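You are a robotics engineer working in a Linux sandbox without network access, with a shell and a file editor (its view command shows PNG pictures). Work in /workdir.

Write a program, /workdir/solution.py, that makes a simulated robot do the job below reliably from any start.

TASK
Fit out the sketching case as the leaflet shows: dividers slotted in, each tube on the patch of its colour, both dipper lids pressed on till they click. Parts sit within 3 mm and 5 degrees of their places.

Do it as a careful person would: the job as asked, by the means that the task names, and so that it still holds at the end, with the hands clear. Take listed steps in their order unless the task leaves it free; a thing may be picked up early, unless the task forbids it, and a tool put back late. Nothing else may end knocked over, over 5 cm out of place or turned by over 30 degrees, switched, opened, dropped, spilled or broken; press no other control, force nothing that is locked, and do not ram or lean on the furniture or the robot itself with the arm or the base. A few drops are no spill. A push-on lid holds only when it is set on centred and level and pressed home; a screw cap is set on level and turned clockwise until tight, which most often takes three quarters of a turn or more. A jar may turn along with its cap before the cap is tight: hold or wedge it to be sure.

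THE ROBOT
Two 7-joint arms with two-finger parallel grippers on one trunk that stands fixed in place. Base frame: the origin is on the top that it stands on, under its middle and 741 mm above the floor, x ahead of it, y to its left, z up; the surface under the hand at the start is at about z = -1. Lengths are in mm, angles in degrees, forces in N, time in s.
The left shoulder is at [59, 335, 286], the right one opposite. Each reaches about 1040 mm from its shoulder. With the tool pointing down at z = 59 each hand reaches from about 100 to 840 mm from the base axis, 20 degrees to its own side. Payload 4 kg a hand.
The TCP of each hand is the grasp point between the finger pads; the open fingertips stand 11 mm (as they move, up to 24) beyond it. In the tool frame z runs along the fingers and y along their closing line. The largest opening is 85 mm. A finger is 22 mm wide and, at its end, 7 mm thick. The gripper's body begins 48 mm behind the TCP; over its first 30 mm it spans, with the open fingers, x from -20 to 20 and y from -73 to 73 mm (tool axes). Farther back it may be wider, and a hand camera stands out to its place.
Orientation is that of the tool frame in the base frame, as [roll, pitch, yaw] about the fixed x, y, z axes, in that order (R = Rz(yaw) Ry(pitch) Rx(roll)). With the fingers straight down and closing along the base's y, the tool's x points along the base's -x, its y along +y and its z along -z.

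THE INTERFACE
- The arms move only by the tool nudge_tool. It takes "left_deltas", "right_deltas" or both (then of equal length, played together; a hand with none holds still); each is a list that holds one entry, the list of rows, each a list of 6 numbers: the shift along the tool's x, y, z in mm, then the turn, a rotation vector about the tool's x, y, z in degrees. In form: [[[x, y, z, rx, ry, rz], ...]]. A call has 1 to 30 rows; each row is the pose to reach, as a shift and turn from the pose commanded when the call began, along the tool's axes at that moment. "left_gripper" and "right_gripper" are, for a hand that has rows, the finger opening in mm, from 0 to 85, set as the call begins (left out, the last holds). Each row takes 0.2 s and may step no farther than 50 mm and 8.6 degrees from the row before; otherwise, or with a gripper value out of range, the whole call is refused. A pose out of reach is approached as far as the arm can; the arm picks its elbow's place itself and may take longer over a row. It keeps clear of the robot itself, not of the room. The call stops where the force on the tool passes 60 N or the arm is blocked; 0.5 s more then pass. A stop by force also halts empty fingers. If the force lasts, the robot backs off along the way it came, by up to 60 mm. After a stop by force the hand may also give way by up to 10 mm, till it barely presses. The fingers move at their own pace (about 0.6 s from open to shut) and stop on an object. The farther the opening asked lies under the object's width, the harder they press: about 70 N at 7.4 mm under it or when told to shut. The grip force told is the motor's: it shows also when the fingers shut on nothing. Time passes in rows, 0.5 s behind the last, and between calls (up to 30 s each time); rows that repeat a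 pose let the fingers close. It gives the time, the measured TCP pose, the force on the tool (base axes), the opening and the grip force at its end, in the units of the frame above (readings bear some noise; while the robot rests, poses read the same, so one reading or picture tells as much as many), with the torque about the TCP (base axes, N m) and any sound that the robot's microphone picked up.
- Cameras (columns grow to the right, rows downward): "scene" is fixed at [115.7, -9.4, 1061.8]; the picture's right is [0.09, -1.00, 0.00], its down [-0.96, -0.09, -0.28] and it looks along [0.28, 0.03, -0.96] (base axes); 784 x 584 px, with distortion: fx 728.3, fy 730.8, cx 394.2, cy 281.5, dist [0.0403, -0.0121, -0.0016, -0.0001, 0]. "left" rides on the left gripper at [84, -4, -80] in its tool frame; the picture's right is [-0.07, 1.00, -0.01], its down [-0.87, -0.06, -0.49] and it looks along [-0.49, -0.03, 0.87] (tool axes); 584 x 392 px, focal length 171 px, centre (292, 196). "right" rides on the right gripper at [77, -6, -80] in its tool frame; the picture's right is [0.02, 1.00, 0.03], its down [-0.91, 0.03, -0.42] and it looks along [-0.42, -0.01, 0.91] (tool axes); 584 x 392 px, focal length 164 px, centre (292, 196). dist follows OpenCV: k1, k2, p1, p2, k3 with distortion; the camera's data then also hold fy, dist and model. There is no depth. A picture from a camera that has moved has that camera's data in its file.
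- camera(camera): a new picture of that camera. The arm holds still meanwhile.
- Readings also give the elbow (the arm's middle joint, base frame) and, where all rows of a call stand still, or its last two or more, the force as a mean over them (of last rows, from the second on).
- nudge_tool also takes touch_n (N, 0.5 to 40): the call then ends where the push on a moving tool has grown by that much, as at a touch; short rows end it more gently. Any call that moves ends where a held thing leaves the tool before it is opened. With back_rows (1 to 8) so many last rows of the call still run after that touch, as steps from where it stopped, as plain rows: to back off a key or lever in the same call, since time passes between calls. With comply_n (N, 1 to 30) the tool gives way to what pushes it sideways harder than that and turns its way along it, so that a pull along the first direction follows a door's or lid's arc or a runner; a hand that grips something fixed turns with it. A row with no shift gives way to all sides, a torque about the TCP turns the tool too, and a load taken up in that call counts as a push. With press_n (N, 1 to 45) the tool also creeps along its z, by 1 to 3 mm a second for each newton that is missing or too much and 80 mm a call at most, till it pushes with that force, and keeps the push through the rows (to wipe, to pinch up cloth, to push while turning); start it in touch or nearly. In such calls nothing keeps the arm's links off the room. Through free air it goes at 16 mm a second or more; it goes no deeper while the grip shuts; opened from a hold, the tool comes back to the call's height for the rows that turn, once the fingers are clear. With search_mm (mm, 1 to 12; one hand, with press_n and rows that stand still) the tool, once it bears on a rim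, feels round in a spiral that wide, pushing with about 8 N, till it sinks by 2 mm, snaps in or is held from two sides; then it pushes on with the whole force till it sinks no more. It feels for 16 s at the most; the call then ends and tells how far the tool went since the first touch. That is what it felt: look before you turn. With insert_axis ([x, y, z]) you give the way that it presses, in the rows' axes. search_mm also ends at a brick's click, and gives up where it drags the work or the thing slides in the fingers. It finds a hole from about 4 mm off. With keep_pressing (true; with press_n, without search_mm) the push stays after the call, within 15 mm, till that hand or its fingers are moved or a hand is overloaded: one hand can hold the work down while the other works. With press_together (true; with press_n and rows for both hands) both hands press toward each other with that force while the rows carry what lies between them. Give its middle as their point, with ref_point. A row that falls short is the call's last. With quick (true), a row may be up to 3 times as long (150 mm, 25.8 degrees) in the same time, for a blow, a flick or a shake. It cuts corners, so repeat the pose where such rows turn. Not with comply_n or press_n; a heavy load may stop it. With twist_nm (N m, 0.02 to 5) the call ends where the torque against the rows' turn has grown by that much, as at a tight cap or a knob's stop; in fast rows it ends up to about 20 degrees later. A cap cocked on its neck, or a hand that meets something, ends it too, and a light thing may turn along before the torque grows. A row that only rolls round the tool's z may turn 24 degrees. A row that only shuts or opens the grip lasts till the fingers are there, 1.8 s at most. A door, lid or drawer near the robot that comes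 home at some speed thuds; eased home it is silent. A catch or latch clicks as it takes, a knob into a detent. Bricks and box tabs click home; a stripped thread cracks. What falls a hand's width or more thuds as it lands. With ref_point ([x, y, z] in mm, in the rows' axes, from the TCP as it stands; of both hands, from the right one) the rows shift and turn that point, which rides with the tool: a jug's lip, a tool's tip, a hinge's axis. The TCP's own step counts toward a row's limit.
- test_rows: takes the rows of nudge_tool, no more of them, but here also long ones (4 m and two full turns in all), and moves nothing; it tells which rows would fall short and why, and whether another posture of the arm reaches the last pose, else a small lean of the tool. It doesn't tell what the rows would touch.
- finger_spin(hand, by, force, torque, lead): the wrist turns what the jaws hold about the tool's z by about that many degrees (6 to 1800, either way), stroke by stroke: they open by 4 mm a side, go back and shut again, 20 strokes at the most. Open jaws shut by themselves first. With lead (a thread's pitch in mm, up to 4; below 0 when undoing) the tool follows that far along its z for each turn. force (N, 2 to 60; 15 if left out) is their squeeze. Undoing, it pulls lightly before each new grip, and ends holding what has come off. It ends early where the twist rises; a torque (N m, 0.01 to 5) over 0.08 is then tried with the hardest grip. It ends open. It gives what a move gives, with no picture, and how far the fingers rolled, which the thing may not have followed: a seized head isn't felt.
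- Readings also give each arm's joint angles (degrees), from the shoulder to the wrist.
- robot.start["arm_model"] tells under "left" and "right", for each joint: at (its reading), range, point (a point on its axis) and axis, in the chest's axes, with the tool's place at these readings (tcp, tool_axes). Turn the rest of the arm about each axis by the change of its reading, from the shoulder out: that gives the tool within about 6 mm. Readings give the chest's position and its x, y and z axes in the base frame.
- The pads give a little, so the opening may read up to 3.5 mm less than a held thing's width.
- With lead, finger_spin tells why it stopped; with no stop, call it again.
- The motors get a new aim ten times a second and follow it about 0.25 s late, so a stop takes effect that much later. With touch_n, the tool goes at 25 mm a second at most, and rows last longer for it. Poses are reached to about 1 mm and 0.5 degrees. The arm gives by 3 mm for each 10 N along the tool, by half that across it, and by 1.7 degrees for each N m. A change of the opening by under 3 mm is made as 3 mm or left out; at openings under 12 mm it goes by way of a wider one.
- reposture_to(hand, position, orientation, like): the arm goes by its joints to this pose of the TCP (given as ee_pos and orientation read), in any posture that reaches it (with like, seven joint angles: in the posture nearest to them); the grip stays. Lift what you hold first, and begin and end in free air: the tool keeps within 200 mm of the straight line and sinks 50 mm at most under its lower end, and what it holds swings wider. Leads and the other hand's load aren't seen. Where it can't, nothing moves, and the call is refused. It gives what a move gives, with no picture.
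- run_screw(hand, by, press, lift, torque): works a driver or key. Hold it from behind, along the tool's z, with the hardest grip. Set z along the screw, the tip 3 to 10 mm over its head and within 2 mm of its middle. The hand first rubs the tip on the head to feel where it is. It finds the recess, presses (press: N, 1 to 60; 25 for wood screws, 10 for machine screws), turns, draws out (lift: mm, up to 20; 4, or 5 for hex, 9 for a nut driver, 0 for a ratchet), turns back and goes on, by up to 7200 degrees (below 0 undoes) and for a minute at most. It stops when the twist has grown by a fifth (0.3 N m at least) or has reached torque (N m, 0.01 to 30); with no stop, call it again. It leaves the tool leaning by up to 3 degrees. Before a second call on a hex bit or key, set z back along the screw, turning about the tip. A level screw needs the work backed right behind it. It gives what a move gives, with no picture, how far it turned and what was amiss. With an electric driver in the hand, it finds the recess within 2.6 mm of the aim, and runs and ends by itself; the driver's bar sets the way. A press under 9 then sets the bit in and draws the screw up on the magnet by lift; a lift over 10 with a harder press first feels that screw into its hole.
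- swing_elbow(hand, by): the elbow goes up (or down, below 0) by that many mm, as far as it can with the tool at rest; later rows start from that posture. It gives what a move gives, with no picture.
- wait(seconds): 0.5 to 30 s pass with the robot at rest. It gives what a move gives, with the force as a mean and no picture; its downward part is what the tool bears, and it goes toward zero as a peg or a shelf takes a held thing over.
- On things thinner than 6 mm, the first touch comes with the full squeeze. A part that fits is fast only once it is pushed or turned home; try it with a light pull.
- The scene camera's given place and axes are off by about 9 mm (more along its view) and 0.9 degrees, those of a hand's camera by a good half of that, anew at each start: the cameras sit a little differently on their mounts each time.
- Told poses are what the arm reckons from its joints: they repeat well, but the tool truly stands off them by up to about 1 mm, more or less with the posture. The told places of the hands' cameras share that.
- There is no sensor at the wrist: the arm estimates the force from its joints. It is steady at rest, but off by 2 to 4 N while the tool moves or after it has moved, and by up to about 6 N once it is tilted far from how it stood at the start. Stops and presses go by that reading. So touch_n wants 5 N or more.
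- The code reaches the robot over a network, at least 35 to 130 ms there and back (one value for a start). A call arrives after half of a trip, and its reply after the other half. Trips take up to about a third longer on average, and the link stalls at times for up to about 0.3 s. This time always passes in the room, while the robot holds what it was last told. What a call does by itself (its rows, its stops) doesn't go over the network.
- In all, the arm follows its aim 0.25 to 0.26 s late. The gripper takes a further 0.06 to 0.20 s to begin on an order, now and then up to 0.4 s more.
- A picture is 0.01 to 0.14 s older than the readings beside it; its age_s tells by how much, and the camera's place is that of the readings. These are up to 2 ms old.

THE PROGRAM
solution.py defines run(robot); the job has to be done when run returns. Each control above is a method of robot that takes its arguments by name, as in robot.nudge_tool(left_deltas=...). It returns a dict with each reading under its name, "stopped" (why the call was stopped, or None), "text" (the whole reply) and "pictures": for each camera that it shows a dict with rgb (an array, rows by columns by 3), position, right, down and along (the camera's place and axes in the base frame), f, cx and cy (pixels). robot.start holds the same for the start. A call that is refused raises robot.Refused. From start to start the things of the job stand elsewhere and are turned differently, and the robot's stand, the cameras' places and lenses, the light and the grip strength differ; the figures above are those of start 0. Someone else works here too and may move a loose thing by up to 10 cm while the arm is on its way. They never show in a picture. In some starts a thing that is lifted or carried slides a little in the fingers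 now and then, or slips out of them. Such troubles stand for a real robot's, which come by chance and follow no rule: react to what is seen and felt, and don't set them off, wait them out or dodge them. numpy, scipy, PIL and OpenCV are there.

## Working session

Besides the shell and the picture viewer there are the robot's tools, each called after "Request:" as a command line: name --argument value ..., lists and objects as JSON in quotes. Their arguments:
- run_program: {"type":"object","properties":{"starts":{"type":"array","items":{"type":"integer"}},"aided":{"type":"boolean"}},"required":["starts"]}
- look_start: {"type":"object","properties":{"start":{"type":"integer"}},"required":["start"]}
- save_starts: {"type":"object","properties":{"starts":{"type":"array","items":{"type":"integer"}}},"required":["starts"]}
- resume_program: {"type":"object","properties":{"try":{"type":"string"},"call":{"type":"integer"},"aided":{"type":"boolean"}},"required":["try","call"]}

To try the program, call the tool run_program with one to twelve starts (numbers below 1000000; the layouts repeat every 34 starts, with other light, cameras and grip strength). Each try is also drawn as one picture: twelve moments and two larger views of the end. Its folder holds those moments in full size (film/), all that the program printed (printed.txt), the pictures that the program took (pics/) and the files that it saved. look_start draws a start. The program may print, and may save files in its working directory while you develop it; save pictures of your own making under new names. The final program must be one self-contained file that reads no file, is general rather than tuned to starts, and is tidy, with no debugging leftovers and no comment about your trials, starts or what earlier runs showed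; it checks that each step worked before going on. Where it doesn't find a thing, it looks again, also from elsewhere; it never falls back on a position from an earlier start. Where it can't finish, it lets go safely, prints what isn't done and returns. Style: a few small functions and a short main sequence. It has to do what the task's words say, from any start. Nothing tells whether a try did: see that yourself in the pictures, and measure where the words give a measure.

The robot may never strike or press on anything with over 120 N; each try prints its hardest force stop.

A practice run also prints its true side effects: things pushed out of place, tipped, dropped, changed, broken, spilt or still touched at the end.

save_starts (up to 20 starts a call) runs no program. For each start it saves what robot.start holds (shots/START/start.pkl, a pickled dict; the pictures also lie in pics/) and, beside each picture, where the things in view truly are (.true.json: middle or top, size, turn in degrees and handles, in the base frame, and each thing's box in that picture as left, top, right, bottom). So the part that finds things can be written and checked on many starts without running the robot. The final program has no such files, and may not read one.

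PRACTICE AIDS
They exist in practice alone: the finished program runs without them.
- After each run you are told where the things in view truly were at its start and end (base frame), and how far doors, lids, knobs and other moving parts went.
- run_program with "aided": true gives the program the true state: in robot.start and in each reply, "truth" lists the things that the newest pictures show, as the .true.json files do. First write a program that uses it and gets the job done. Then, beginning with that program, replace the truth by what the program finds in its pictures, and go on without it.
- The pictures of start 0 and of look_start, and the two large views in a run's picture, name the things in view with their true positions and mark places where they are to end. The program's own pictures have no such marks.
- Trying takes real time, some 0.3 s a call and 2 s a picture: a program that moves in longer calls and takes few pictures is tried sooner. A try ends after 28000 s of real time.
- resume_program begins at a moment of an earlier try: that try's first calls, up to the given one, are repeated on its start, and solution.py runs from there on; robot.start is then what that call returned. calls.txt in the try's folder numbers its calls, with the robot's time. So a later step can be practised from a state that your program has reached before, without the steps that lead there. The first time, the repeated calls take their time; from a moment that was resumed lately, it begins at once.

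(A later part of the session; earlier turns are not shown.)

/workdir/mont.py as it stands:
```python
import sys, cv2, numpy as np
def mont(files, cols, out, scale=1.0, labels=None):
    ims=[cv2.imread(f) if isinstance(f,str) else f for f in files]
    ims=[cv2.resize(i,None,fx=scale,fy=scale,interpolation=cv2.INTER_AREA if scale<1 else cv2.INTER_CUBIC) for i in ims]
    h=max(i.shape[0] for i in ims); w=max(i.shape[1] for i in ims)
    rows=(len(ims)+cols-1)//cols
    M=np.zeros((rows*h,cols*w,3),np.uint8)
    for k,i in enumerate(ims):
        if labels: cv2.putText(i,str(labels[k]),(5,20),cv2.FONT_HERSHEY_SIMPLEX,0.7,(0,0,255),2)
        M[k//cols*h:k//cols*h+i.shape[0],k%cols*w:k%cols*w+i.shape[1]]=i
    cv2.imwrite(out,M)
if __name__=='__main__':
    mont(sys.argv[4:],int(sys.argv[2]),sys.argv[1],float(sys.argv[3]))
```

```bash
cd /workdir && cat build.py ed.py lib.py t12.py; ls exp; cat exp/probe.py | head -120
```

```text
import glob,sys
final='final' in sys.argv
src=''.join(open(f).read() for f in sorted(glob.glob('/workdir/src/[a-z]_*.py')))
for a in sys.argv[1:]:
    if a.endswith('.py'): src+='\n\n'+open(a).read()
if final: src=''.join(l for l in src.splitlines(True) if not l.rstrip().endswith('#D'))
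open('/workdir/solution.py','w').write(src.rstrip()+'\n');compile(src,'solution.py','exec');print(len(src.splitlines()),'lines')
def sub(f,a,b):
    f='/workdir/src/'+f+'.py';s=open(f).read();assert s.count(a)==1,(s.count(a),a);open(f,'w').write(s.replace(a,b))
import os;os.environ["OPENBLAS_NUM_THREADS"]="1"
import pickle,glob,sys,time
from mont import mont
for f in sorted(glob.glob('/workdir/src/[a-z]_*.py')): exec(compile(open(f).read(),f,'exec'))
np.set_printoptions(suppress=True,precision=2,linewidth=200)
def data(s):
    f=sorted(glob.glob(f'/workdir/runs/0[01]*_start{s}/views.pkl'))[-1]
    D=pickle.load(open(f,'rb'));D['lens']={h:Lens() for h in ('left','right')};D['V']=[]
    for v in D['views']:
        T=shift(*v['p']);T[:3,:3]=v['R'];w=View(v,T,v['w'],D['lens'][v['hand']]);w.tag=v['tag'];w.hand=v['hand'];D['V'].append(w)
    return D
STARTS=[0,1,2,3,4,5,6,7,8,9,10,11,12,13,19,24]
def draw(view,things,s=2,crop=None,reach=1.5,others=(),size=None):
    pts=[]
    for t in things:
        o=Outline(t,view,reach,others)
        pts+=[(p,(0,255,0) if st>.5 and abs(off)<.7 else (0,0,255)) for p,off,st in zip(o.pixels,o.offset,o.strength)]
    x0,y0,x1,y1=0,0,584,300
    if crop:
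        c=view.project(things[0].position);x0,y0=int(c[0]-crop),int(c[1]-crop);x1,y1=x0+2*crop,y0+2*crop
    M=np.float32([[s,0,s*(.5-x0)-.5],[0,s,s*(.5-y0)-.5]])
    im=cv2.warpAffine((view.rgb*view.lens.balance).clip(0,255).astype(np.uint8)[:,:,::-1],M,(int(s*(x1-x0)),int(s*(y1-y0))),flags=cv2.INTER_CUBIC)
    for p,c in pts:
        q=np.round(M@[*p,1]).astype(int);cv2.circle(im,tuple(int(a) for a in q),1 if s>2.5 else 0,c,-1)
    return im
def plane(v,T,ra,rb,res,tick=10,gain=1.):
    A=np.arange(*ra,res);B=np.arange(*rb,res);AA,BB=np.meshgrid(A,B)
    P=moved(T,np.stack([AA,BB,0*AA],-1))
    vs=v if isinstance(v,list) else [v]
    im=np.mean([w.colours(w.project(P)) for w in vs],0)
    im=(im*gain).clip(0,255).astype(np.uint8)[:,:,::-1].copy()
    if not tick: return im
    for t in range(int(np.ceil(ra[0]/tick))*tick,int(ra[1]),tick):
        u=int(round((t-ra[0])/res));cv2.putText(im,str(t),(u-10,12),0,.35,(0,255,255))
        for t2 in range(int(np.ceil(rb[0]/tick))*tick,int(rb[1]),tick): cv2.circle(im,(u,int(round((t2-rb[0])/res))),1,(255,255,0),-1)
    for t in range(int(np.ceil(rb[0]/tick))*tick,int(rb[1]),tick):
        u=int(round((t-rb[0])/res));cv2.putText(im,str(t),(2,u+4),0,.35,(0,255,255))
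    return im
def caldata(s,f='cal2.pkl'):
    D=data(s);cal=pickle.load(open('/workdir/'+f,'rb'));D['case']={};D['sc']={}
    for h in ('left','right'):
        T,sc,m,w=cal[s,h];D['lens'][h].mount=m;D['lens'][h].balance=np.float32(np.array([185,180,170])/w);D['case'][h]=T;D['sc'][h]=sc
    D['rack'],D['loose']=('left','right') if abs(D['yaw'])<90 else ('right','left')
    return D
def dimrows(make,dims,scale,shape):
    """displacement (n,3,k) of the shape's samples per unit of each dim"""
    base=make(**dims);W=[]
    J=np.zeros((len(shape.points),3,len(dims)))
    dS=[[ (np.array(b[1],float)-np.array(a[1],float))/.01*scale for a,b in zip(base,make(**{**dims,k:dims[k]+.01}))] for k in dims]
    for i,(o,p,d) in enumerate(zip(shape.owner,shape.points,shape.along)):
        C=shape.hulls[o].points;t=(C-p)@d;on=norm(C-p-t[:,None]*d)<1e-4
        a=np.flatnonzero(on&(t<0))[0];b=np.flatnonzero(on&(t>0))[0];f=-t[a]/(t[b]-t[a])
        J[i]=np.array([s[o][a]*(1-f)+s[o][b]*f for s in dS]).T
    return J
def fitdims(make,dims,jobs,reaches,sig=2.,cal=False,fixed=()):
    """jobs: dicts with pose, scale, views, leeway, others"""
    d0=np.array(list(dims.values()),float);dims=dict(dims);K=len(dims)
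    sg=np.array([1e-4 if k in fixed else sig for k in dims])
    for reach in reaches:
        H=np.diag(1/sg**2);g=-(np.array(list(dims.values()))-d0)/sg**2;back=[];per=[]
        for j in jobs:
            sh=Shape(make(**dims),j['scale']);th=Thing(sh,j['pose']);J=dimrows(make,dims,j['scale'],sh);j['thing']=th
            O=[Outline(th,v,reach,j.get('others',())) for v in j['views']]
            A=np.vstack([np.c_[sensitivity(th.pose,o.points,o.gradients()),-sensitivity(o.view.pose,o.points,o.gradients()),(o.gradients()*(o.points-th.position)).sum(1)] for o in O])[:,:13 if cal else 6]
            B=np.vstack([np.einsum('nj,njk->nk',o.gradients()@th.pose[:3,:3],J[o.index]) for o in O])
            r=np.concatenate([o.offset for o in O]);w=np.concatenate([o.weights(max(.3,reach/5)) for o in O])
            N=inverse((A.T*w)@A+np.diag(1/np.square(j['leeway'])));AB=(A.T*w)@B;Ar=(A.T*w)@r
            Hj=(B.T*w)@B-AB.T@N@AB;gj=(B.T*w)@r-AB.T@N@Ar;H+=Hj;g+=gj;back.append((N,AB,Ar));per.append(np.linalg.solve(Hj+np.diag(1/sg**2),gj));j['mad']=np.median(abs(r[w>.1]))
        dd=np.linalg.solve(H,g);dims={k:v+x for (k,v),x in zip(dims.items(),dd)}
        for j,(N,AB,Ar) in zip(jobs,back):
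            st=N@(Ar-AB@dd);j['pose']=nudged(j['pose'],st)
            if cal: L=j['views'][0].lens;L.mount=nudged(L.mount,st[6:]);j['scale']*=1+st[12]
    print(' '.join('%s=%.2f(%.2f)'%(k,v,s) for (k,v),s in zip(dims.items(),np.std(per,0))))
    return dims
def aimed(v,p,half,px=300):
    """the view re-aimed at a point, upright"""
    d=unit(p-v.pose[:3,3]);r=unit(np.cross(d,UP));T=shift(*p);T[:3,:3]=np.transpose([r,np.cross(d,r),d])
    return plane(v,T,(-half,half),(-half,half),2*half/px,0,1.15)
def truths(s):
    import json
    out=[]
    for s2 in (s%34,s%34+34):
        for f in glob.glob(f'/workdir/shots/{s2}/pics/*.true.json'):
            d=json.load(open(f));d=d if isinstance(d,list) else d['things']
            for t in d:
                if not any(t['name']==u['name'] and norm(np.subtract(t['centre'],u['centre']))<15 for u in out) and 'centre' in t: out.append(t)
    return out
def named(name,T): return [t for t in T if all(w in t['name'] for w in name.split()) and (name!='dipper' or 'lid' not in t['name'])]
def log(*a): pass
class Fake:
    class Refused(Exception): pass
    def __init__(s,n): s.start=pickle.load(open(f'/workdir/shots/{n}/start.pkl','rb'));s.start.setdefault('stopped',None);s.start.setdefault('text','')
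def fake_moves(hist):
    def rep(self,pose,joints): hist.append((self.name[0],int(abs(joints-self.joints).max())));self.pose,self.joints=pose,joints
    def mv(self,*poses,**k): self.pose=poses[-1];q=self.solve(self.pose,self.joints);self.joints=q if q is not None else self.joints
    Arm.reposture=rep;Arm.move=mv;Arm.picture=lambda self: self.joints
import os;os.environ['OPENBLAS_NUM_THREADS']='1'
from lib import *
cv2.setNumThreads(1)
from multiprocessing import Pool
def one(s):
    D=caldata(s);h=D['loose'];sc=np.mean(list(D['sc'].values()));C=D['case'][h];T=truths(s)
    vs=[v for v in D['V'] if v.hand==h and v.tag in('survey',)]+[v for v in D['V'] if v.hand==h and v.tag=='low'][::2]
    F=C@shift(0,-130,0);ext=(290,320);line=[];t0=time.time();case=Thing(Shape(walls(),sc),C);res={};known=[];ims=[]
    for name in [p+' tube' for p in PAINTS]+['soap','tape','sponge','lid','dipper']:
        k=Kind(name,sc);n=2 if name in('lid','dipper') else 1
        lv=(TABLE,(TABLE+BOARD)/2,BOARD) if name=='dipper' else (TABLE+2,BOARD)
        att=[shift(z=z*sc)@turn(z=a)@k.rest for z in lv for a in ((0,) if k.round else range(0,360,15))]
        S=[p for _,p in sightings(k,vs,F,ext,att,14) if all(t.distance(p[None,:3,3])[0]>8 for t in known+[case])][:2*n+1]
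        P=[identify(k,p,vs,F,[case]) for p in S];P=sorted([p for p in P if p],key=lambda p:-p.support);Q=[]
        for p in P:
            if all(q.distance(p.position[None])[0]>8 for q in Q+known): Q.append(p)
        known+=Q[:n];res[name]=[q.pose for q in Q[:n]]
        e=[min(norm(q.position[:2]-t['centre'][:2]) for q in Q[:n]) for t in named(name,T)]
        line.append('%s %s|%d%s'%(name[:3],','.join('%d'%(100*q.support) for q in Q[:n]),100*Q[n].support if len(Q)>n else 0,'!%d'%max(e) if e and max(e)>3 else ''))
        ims+=[(q.support,draw(q.views[0],[q],2,55)) for q in Q[:n]]
    print(s,*line,'%.0fs'%(time.time()-t0),flush=True)
    return res,[i for _,i in sorted(ims,key=lambda a:a[0])[:3]]
R=Pool(2).map(one,STARTS,1)
pickle.dump({s:r[0] for s,r in zip(STARTS,R)},open('found.pkl','wb'))
mont([i for r in R for i in r[1]],9,'v/a.jpg',labels=[s for s in STARTS for _ in range(3)])
probe.py
def run(robot):
    b=Bench(robot);A=b.rack_arm;B=b.open_arm
    b.park(B);b.calibrate(A);b.set_board(b.case.pose);Y=b.board;s=b.scale
    def at(x,y,z,az): return Y@shift(x,y,z)@pointing_down(az)
    def here(A): return (inverse(Y)@A.pose)[:3,3]
    def probe(A,tag,pose):
        f0=A.force;A.feel(pose,speed=8,touch_n=6);print(tag,here(A),Y[:3,:3].T@(A.force-f0),bool(A.stopped))
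    for w in (0,40):
        A.grip(w);A.travel(at(0,0,100,0));A.move(at(0,0,30,0));probe(A,'tip %d'%w,at(0,0,10,0))
        if w==0: log(A.text)
        A.feel(shift(z=-3)@A.pose);print('  deeper',here(A),A.force)
        A.move(at(0,0,110,0))
    A.grip(16)
    A.travel(at(30,330,110,0));A.move(at(30,350,110,0));probe(A,'wall side',at(30,395,110,0));A.move(at(30,300,130,0))
    P=at(30,380,130,0)@turn(x=20);A.move(P);probe(A,'wall tip20',shift(*Y[:3,1]*45)@P);A.move(at(30,300,130,0))
    b.park(A);b.calibrate(B);b.set_board(b.case.pose);Y=b.board
    B.grip(26);B.travel(at(0,0,100,0));B.move(at(0,0,30,0));probe(B,'tip 26',at(0,0,10,0));B.move(at(0,0,110,0))
    B.travel(at(-20,-460,110,0))
    for d in (3,6,9,12,16,20,26):
        z=TABLE*s+22-d
        B.move(at(-20,-462,z,0));probe(B,'rib %d'%d,at(-20,-432,z,0));B.move(at(-20,-462,z,0))
    B.move(at(-20,-462,150,0));print('scale',s)
```

```bash
cd /workdir; cat src/collect.py; ls runs | head -80; ls pics | head
```

```text
import numpy as np, pickle, cv2, time
from scipy.spatial.transform import Rotation
np.set_printoptions(suppress=True,precision=1,linewidth=200)
LOG=open('log.txt','w')
def log(*a): print(*a,file=LOG,flush=True)
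def turn(v): return cv2.Rodrigues(np.radians(np.asarray(v,float)))[0]
def rotvec(R): return Rotation.from_matrix(R).as_rotvec(degrees=True)
def wrap(a): return (a+180)%360-180
def down(az,lean=0.): return turn([0,0,az])@turn([0,-lean,0])@np.diag([1.,-1,-1])
def split(R):
    ax=np.cross([0,0,-1],R[:,2]);s=np.linalg.norm(ax)
    tilt=ax/max(s,1e-9)*np.degrees(np.arctan2(s,-R[2,2]))
    x=turn(-tilt)@R[:,0]
    return tilt,np.degrees(np.arctan2(x[1],x[0]))
class Arm:
    def __init__(s,robot,name):
        s.r=robot;s.n=name;s.m={k:np.array(v,float) for k,v in robot.start['arm_model'][name].items()}
        s.chest=np.array(robot.start['chest position']);s.side=1 if name=='left' else -1
        s.base=s.m['point'][0]+s.chest;s.j3=0
        s.take(robot.start);s.views=[]
    def take(s,L):
        s.last=L;s.p=np.array(L[s.n+'_ee_pos'],float);s.R=Rotation.from_euler('xyz',L[s.n+'_orientation'],degrees=True).as_matrix()
        s.q=np.array(L[s.n+'_joint angles']);s.F=np.array(L[s.n+'_contact_force']);s.w=L[s.n+'_width'];s.elbow=np.array(L[s.n+'_elbow'])
        if L['stopped']: print('STOP',s.n,L['stopped'],s.p,s.q)
        return L
    def az(s,p): return np.degrees(np.arctan2(p[1]-s.base[1],p[0]-s.base[0]))
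    def fk(s,q):
        R,t=np.eye(3),s.chest.copy();P=[];A=[]
        for pt,ax,d in zip(s.m['point'],s.m['axis'],q-s.m['at']):
            P.append(R@pt+t);A.append(R@ax);R=R@turn(ax*d);t=P[-1]-R@pt
        return R@s.m['tcp']+t,R@s.m['tool_axes'].T,np.array(P),np.array(A)
    def ik(s,p,R):
        w=p-310*R[:,2];a=s.az(w)
        q=np.array([-s.side*a,35,s.j3,100,0,45,s.side*wrap(a-split(R)[1])])
        free=[0,1,3,4,5,6]
        for _ in range(30):
            p1,R1,P,A=s.fk(q);e=np.r_[p-p1,300*np.radians(rotvec(R@R1.T))]
            if np.linalg.norm(e)<.3:
                q[6]=wrap(q[6])
                return q if (q>s.m['range'][:,0]+[5,5,5,20,5,122,8]).all() and (q<s.m['range'][:,1]-5).all() else None
            J=np.r_[np.cross(A,p1-P).T,300*A.T][:,free]
            q[free]+=np.degrees(np.linalg.solve(J.T@J+100*np.eye(6),J.T@e)).clip(-25,25)
    def show(s,tag,p,R):
        log(s.n,tag,p,'err',s.p-p,rotvec(s.R@R.T),'F',s.F,'J',s.q,s.last['stopped'],'t',s.last['t'])
        if np.linalg.norm(s.p-p)>4 or np.linalg.norm(s.F)>9: print('OFF',s.n,tag,p,s.p,s.F,s.q)
    def go(s,p,R=None):
        R=s.R if R is None else R
        d=s.R.T@(p-s.p);w=rotvec(s.R.T@R)
        n=max(1,int(np.ceil(max(np.linalg.norm(d)/45,np.linalg.norm(w)/8.))))
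        s.take(s.r.nudge_tool(**{s.n+'_deltas':[[(np.r_[d,w]*min(1,(k+1)/n)).tolist() for k in range(n+1)]]}));s.show('go',p,R)
    def travel(s,p,R,C,Y):
        q=s.ik(p,R)
        if q is None: log('unreachable',p);return False
        if abs(q[6]-s.q[6])>30 or abs(s.q[2]-s.j3)>20:
            l=Y.T@(p-C);m=C+Y@np.array([l[0].clip(-60,40),l[1].clip(-200,120),max(l[2],110)])
            v=(m-s.base)[:2];r=np.linalg.norm(v);m[:2]=s.base[:2]+v/r*r.clip(360,580)
            s.go(m,turn([0,0,s.az(m)-s.az(s.p)])@s.R)
            R2=turn([0,0,s.az(m)-s.az(p)])@R;q=s.ik(m,R2)
            if q is None: print('no turn pose');return False
            if 1:
                try: s.take(s.r.reposture_to(hand=s.n,position=m.tolist(),orientation=Rotation.from_matrix(R2).as_euler('xyz',degrees=True).tolist(),like=q.tolist()));s.show('repost',m,R2)
                except s.r.Refused as e: print('refused',e,m,q,s.q);return False
        s.go(p,R);return True
    def pic(s,tag=''):
        v=s.r.camera(camera=s.n)['pictures'][s.n];v.update(p=s.p,R=s.R,w=s.w,tag=tag,hand=s.n)
        s.views.append(v);return v
def huemap(rgb,h,w=22,smin=.4):
    hsv=cv2.cvtColor(rgb.astype(np.float32)/255,cv2.COLOR_RGB2HSV)
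    dh=np.abs((hsv[...,0]-h+180)%360-180)
    return (np.clip(1.5-dh/w,0,1)*np.clip((hsv[...,1]-smin)/.15,0,1)*(hsv[...,2]>.12)).astype(np.float32)
def find(p):
    xs=np.arange(100.,900,4);ys=np.arange(-500.,500,4);X,Y=np.meshgrid(xs,ys,indexing='ij')
    c=(np.stack([X,Y,0*X+12],-1)-p['position'])@np.array([p['right'],p['down'],p['along']]).T
    uv=(c[...,:2]/np.maximum(c[...,2:],1)*p['f']+[p['cx'],p['cy']]).astype(np.float32)
    im=cv2.remap(p['rgb'],uv[...,0],uv[...,1],cv2.INTER_LINEAR)
    maps=[huemap(im,h,smin=.5 if h==50 else .35) for h in (50,0,230,125)]
    best=(0,);g=np.arange(-35,36)*4.;U,V=np.meshgrid(g,g,indexing='ij')
    for yaw in [*range(-14,15,2),*range(166,195,2)]:
        c,s=np.cos(np.radians(yaw)),np.sin(np.radians(yaw));x=c*U+s*V;y=-s*U+c*V;sc=0
        for k,m in enumerate(maps):
            ker=(((48-abs(x))/4).clip(0,1)*((21-abs(y-52.6*(2-k)))/4).clip(0,1)).astype(np.float32)
            sc=sc+cv2.filter2D(m,-1,ker/ker.sum(),borderType=cv2.BORDER_CONSTANT)
        i,j=np.unravel_index(sc.argmax(),sc.shape)
        if sc[i,j]>best[0]: best=(sc[i,j],xs[i]-55*c,ys[j]-55*s,yaw)
    return best
def run(robot):
    t0=time.time()
    L=Arm(robot,'left');R=Arm(robot,'right')
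    sc,x,y,yaw=max(find(robot.start['pictures'][h]) for h in ('left','right'))
    C=np.array([x,y,12.]);Y=turn([0,0,yaw]);at=lambda x,y,z:C+Y@[x,y,z]
    rack,loose=(L,R) if abs(yaw)<90 else (R,L)
    rack.j3=15;loose.j3=-20
    def park(A):
        p=at(0,290 if A is rack else -330,0);p=p+Y[:,0]*(310-p[0])/Y[0,0];p[2]=380
        A.go(np.r_[A.p[:2],max(A.p[2],300)])
        A.travel(p,down(yaw if abs(yaw)<90 else yaw-180),C,Y)
    def look(A,tag,target,rng,az,lean=0):
        for le in (lean,lean/2,0):
            Rr=down(az,le);p=target-Rr@[80-rng*.17,0,rng*.985-80]
            if A.travel(p,Rr,C,Y): return A.pic(tag)
    loose.go(np.array([400,loose.side*330,330.]))
    rack.go(at(0,100,300))
    for A in (rack,loose):
        a=A.az(C)
        for rng,rel,lean in [(260,130,10),(170,90,25),(170,20,-10),(200,-60,25),(170,-100,0),(190,-150,20)]:
            look(A,'cal',at(35,15,0),rng,a-A.side*rel,lean)
        out=yaw if abs(yaw)<90 else yaw-180
        if A is rack:
            look(A,'rack',at(30,150,15),160,yaw-90,0)
            look(A,'rack',at(30,240,15),150,yaw-90,0)
            look(A,'rack',at(-120,240,15),170,yaw-90,0)
            look(A,'rack',at(0,280,15),240,out,0)
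            look(A,'rack',at(60 if out==yaw else 0,330,15),150,out,0)
            look(A,'rack',at(60 if out==yaw else 0,200,15),150,out,0)
        else:
            for x,y in [(130,-250),(0,-280),(-130,-230),(-150,-60),(130,-60)]: look(A,'survey',at(x,y,0),270,yaw+90,0)
            for x,y in [(150,-130),(150,-260),(40,-280),(40,-170),(-70,-170),(-70,-280),(-170,-250),(-170,-130),(-170,0)]: look(A,'low',at(x,y,0),170,yaw+90,0)
        park(A)
    pickle.dump(dict(views=L.views+R.views,C=C,yaw=yaw,start=robot.start,scene=robot.camera(camera='scene')['pictures']['scene']),open('views.pkl','wb'))
    print('real',round(time.time()-t0),len(L.views+R.views))
003_start1
004_start0
006_start0
006_start34
007_start0
008_start0
008_start24
008_start8
009_start0
009_start6
010_start1
010_start10
010_start11
010_start12
010_start13
010_start19
010_start2
010_start3
010_start4
010_start5
010_start7
010_start9
011_start24
011_start4
012_start24
012_start4
```

View /workdir/start0/pics/000_scene.png

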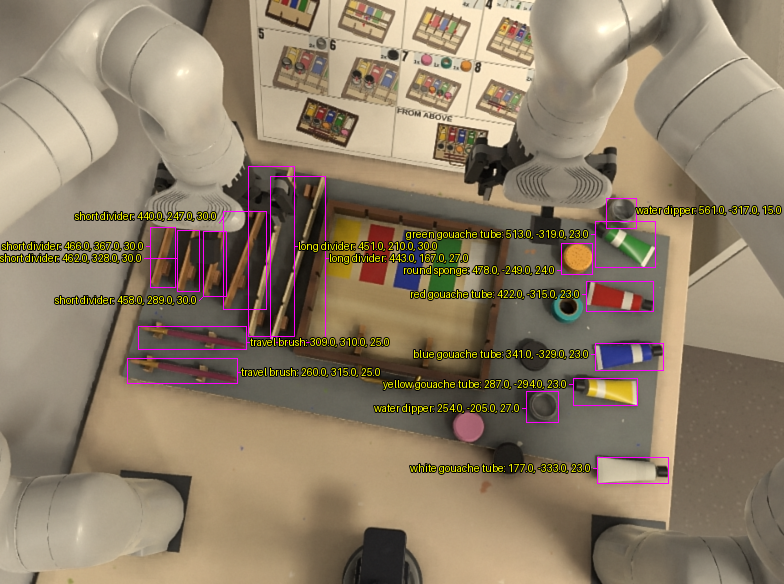

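```bash
cd /workdir && ls v | head -100; cat mont.py; cat shots/0/pics/*scene*.true.json | head -c 2500; ls shots/0/pics
```

```text
a.jpg
a.png
b.jpg
l.jpg
m0.jpg
m12.jpg
m18.jpg
m24.jpg
m30.jpg
m6.jpg
import sys, cv2, numpy as np
def mont(files, cols, out, scale=1.0, labels=None):
    ims=[cv2.imread(f) if isinstance(f,str) else f for f in files]
    ims=[cv2.resize(i,None,fx=scale,fy=scale,interpolation=cv2.INTER_AREA if scale<1 else cv2.INTER_CUBIC) for i in ims]
    h=max(i.shape[0] for i in ims); w=max(i.shape[1] for i in ims)
    rows=(len(ims)+cols-1)//cols
    M=np.zeros((rows*h,cols*w,3),np.uint8)
    for k,i in enumerate(ims):
        if labels: cv2.putText(i,str(labels[k]),(5,20),cv2.FONT_HERSHEY_SIMPLEX,0.7,(0,0,255),2)
        M[k//cols*h:k//cols*h+i.shape[0],k%cols*w:k%cols*w+i.shape[1]]=i
    cv2.imwrite(out,M)
if __name__=='__main__':
    mont(sys.argv[4:],int(sys.argv[2]),sys.argv[1],float(sys.argv[3]))
{"time_s": 0.0, "things": [{"name": "long divider", "centre": [443.0, 167.0, 27.0], "size": [266.0, 4.0, 23.0], "yaw": 171.0, "tilt": 2, "foot_top_z": [11.0, 43.0], "box": [270, 176, 325, 342]}, {"name": "long divider", "centre": [451.0, 210.0, 30.0], "size": [266.0, 4.0, 23.0], "yaw": 174.0, "tilt": 0, "foot_top_z": [19.0, 42.0], "box": [248, 166, 294, 336]}, {"name": "short divider", "centre": [440.0, 247.0, 30.0], "size": [173.0, 4.0, 23.0], "yaw": 168.0, "tilt": 1, "foot_top_z": [19.0, 42.0], "box": [223, 211, 266, 309]}, {"name": "short divider", "centre": [458.0, 289.0, 30.0], "size": [173.0, 4.0, 23.0], "yaw": -6.0, "tilt": 0, "foot_top_z": [19.0, 42.0], "box": [203, 231, 226, 296]}, {"name": "short divider", "centre": [462.0, 328.0, 30.0], "size": [173.0, 4.0, 23.0], "yaw": 174.0, "tilt": 0, "foot_top_z": [19.0, 42.0], "box": [177, 230, 199, 291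]}, {"name": "short divider", "centre": [466.0, 367.0, 30.0], "size": [173.0, 4.0, 23.0], "yaw": 174.0, "tilt": 0, "foot_top_z": [19.0, 42.0], "box": [150, 227, 175, 287]}, {"name": "yellow gouache tube", "centre": [287.0, -294.0, 23.0], "size": [35.0, 92.0, 25.0], "yaw": 1.0, "tilt": 7, "foot_top_z": [8.0, 39.0], "box": [573, 378, 637, 405]}, {"name": "red gouache tube", "centre": [422.0, -315.0, 23.0], "size": [35.0, 92.0, 25.0], "yaw": 171.0, "tilt": 7, "foot_top_z": [8.0, 39.0], "box": [586, 281, 653, 311]}, {"name": "blue gouache tube", "centre": [341.0, -329.0, 23.0], "size": [35.0, 92.0, 25.0], "yaw": -169.0, "tilt": 7, "foot_top_z": [8.0, 39.0], "box": [595, 343, 663, 370]}, {"name": "green gouache tube", "centre": [513.0, -319.0, 23.0], "size": [35.0, 92.0, 25.0], "yaw": -27.0, "tilt": 7, "foot_top_z": [8.0, 39.0], "box": [595, 221, 655, 267]}, {"name": "white gouache tube", "centre": [177.0, -333.0, 23.0], "size": [35.0, 92.0, 25.0], "yaw": -176.0, "tilt": 7, "foot_top_z": [8.0, 39.0], "box": [597, 457, 668, 483]}, {"name": "water dipper", "centre": [254.0, -205.0, 27.0], "size": [40.0, 40.0, 32.0], "yaw": -156.0, "tilt": 0, "foot_top_z": [11.0, 43.0], "box": [526, 391, 558, 422]}, {"name": "travel brush", "centre": [309.0, 310.0, 25.0], "size": [163.0, 10.0, 10.0], "yaw": 84.0, "tilt": 1, "foot_top_z": [18.0, 31.0], "box": [138, 326, 246, 349]}, {"name": "water dipper", "centre": [561.0, -317.0, 15.0], "size": [40.0, 40.0, 32.0], "yaw": -170.0, "tilt": 0, "foot_top_z": [-1.0, 31.0], "box": [606, 198, 636, 228]}, {"name": "travel brush", "centre": [260.0, 315.0, 25.0], "size": [163.0, 10.0, 10.0], 000_left.json
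000_left.png
000_left.true.json
000_right.json
000_right.png
000_right.true.json
000_scene.json
000_scene.png
000_scene.true.json
```

```bash
cd /workdir && python3 -c "
import cv2
from mont import mont
ims=[cv2.imread(f'shots/{s}/pics/000_scene.png') for s in (14,15,16,17,18,20,21,22,23)]
mont(ims,3,'v/a.jpg',0.8,labels=[14,15,16,17,18,20,21,22,23])
ims=[cv2.imread(f'shots/{s}/pics/000_scene.png') for s in range(25,34)]
mont(ims,3,'v/b.jpg',0.8,labels=list(range(25,34)))
"
```

```text
(no output)
```

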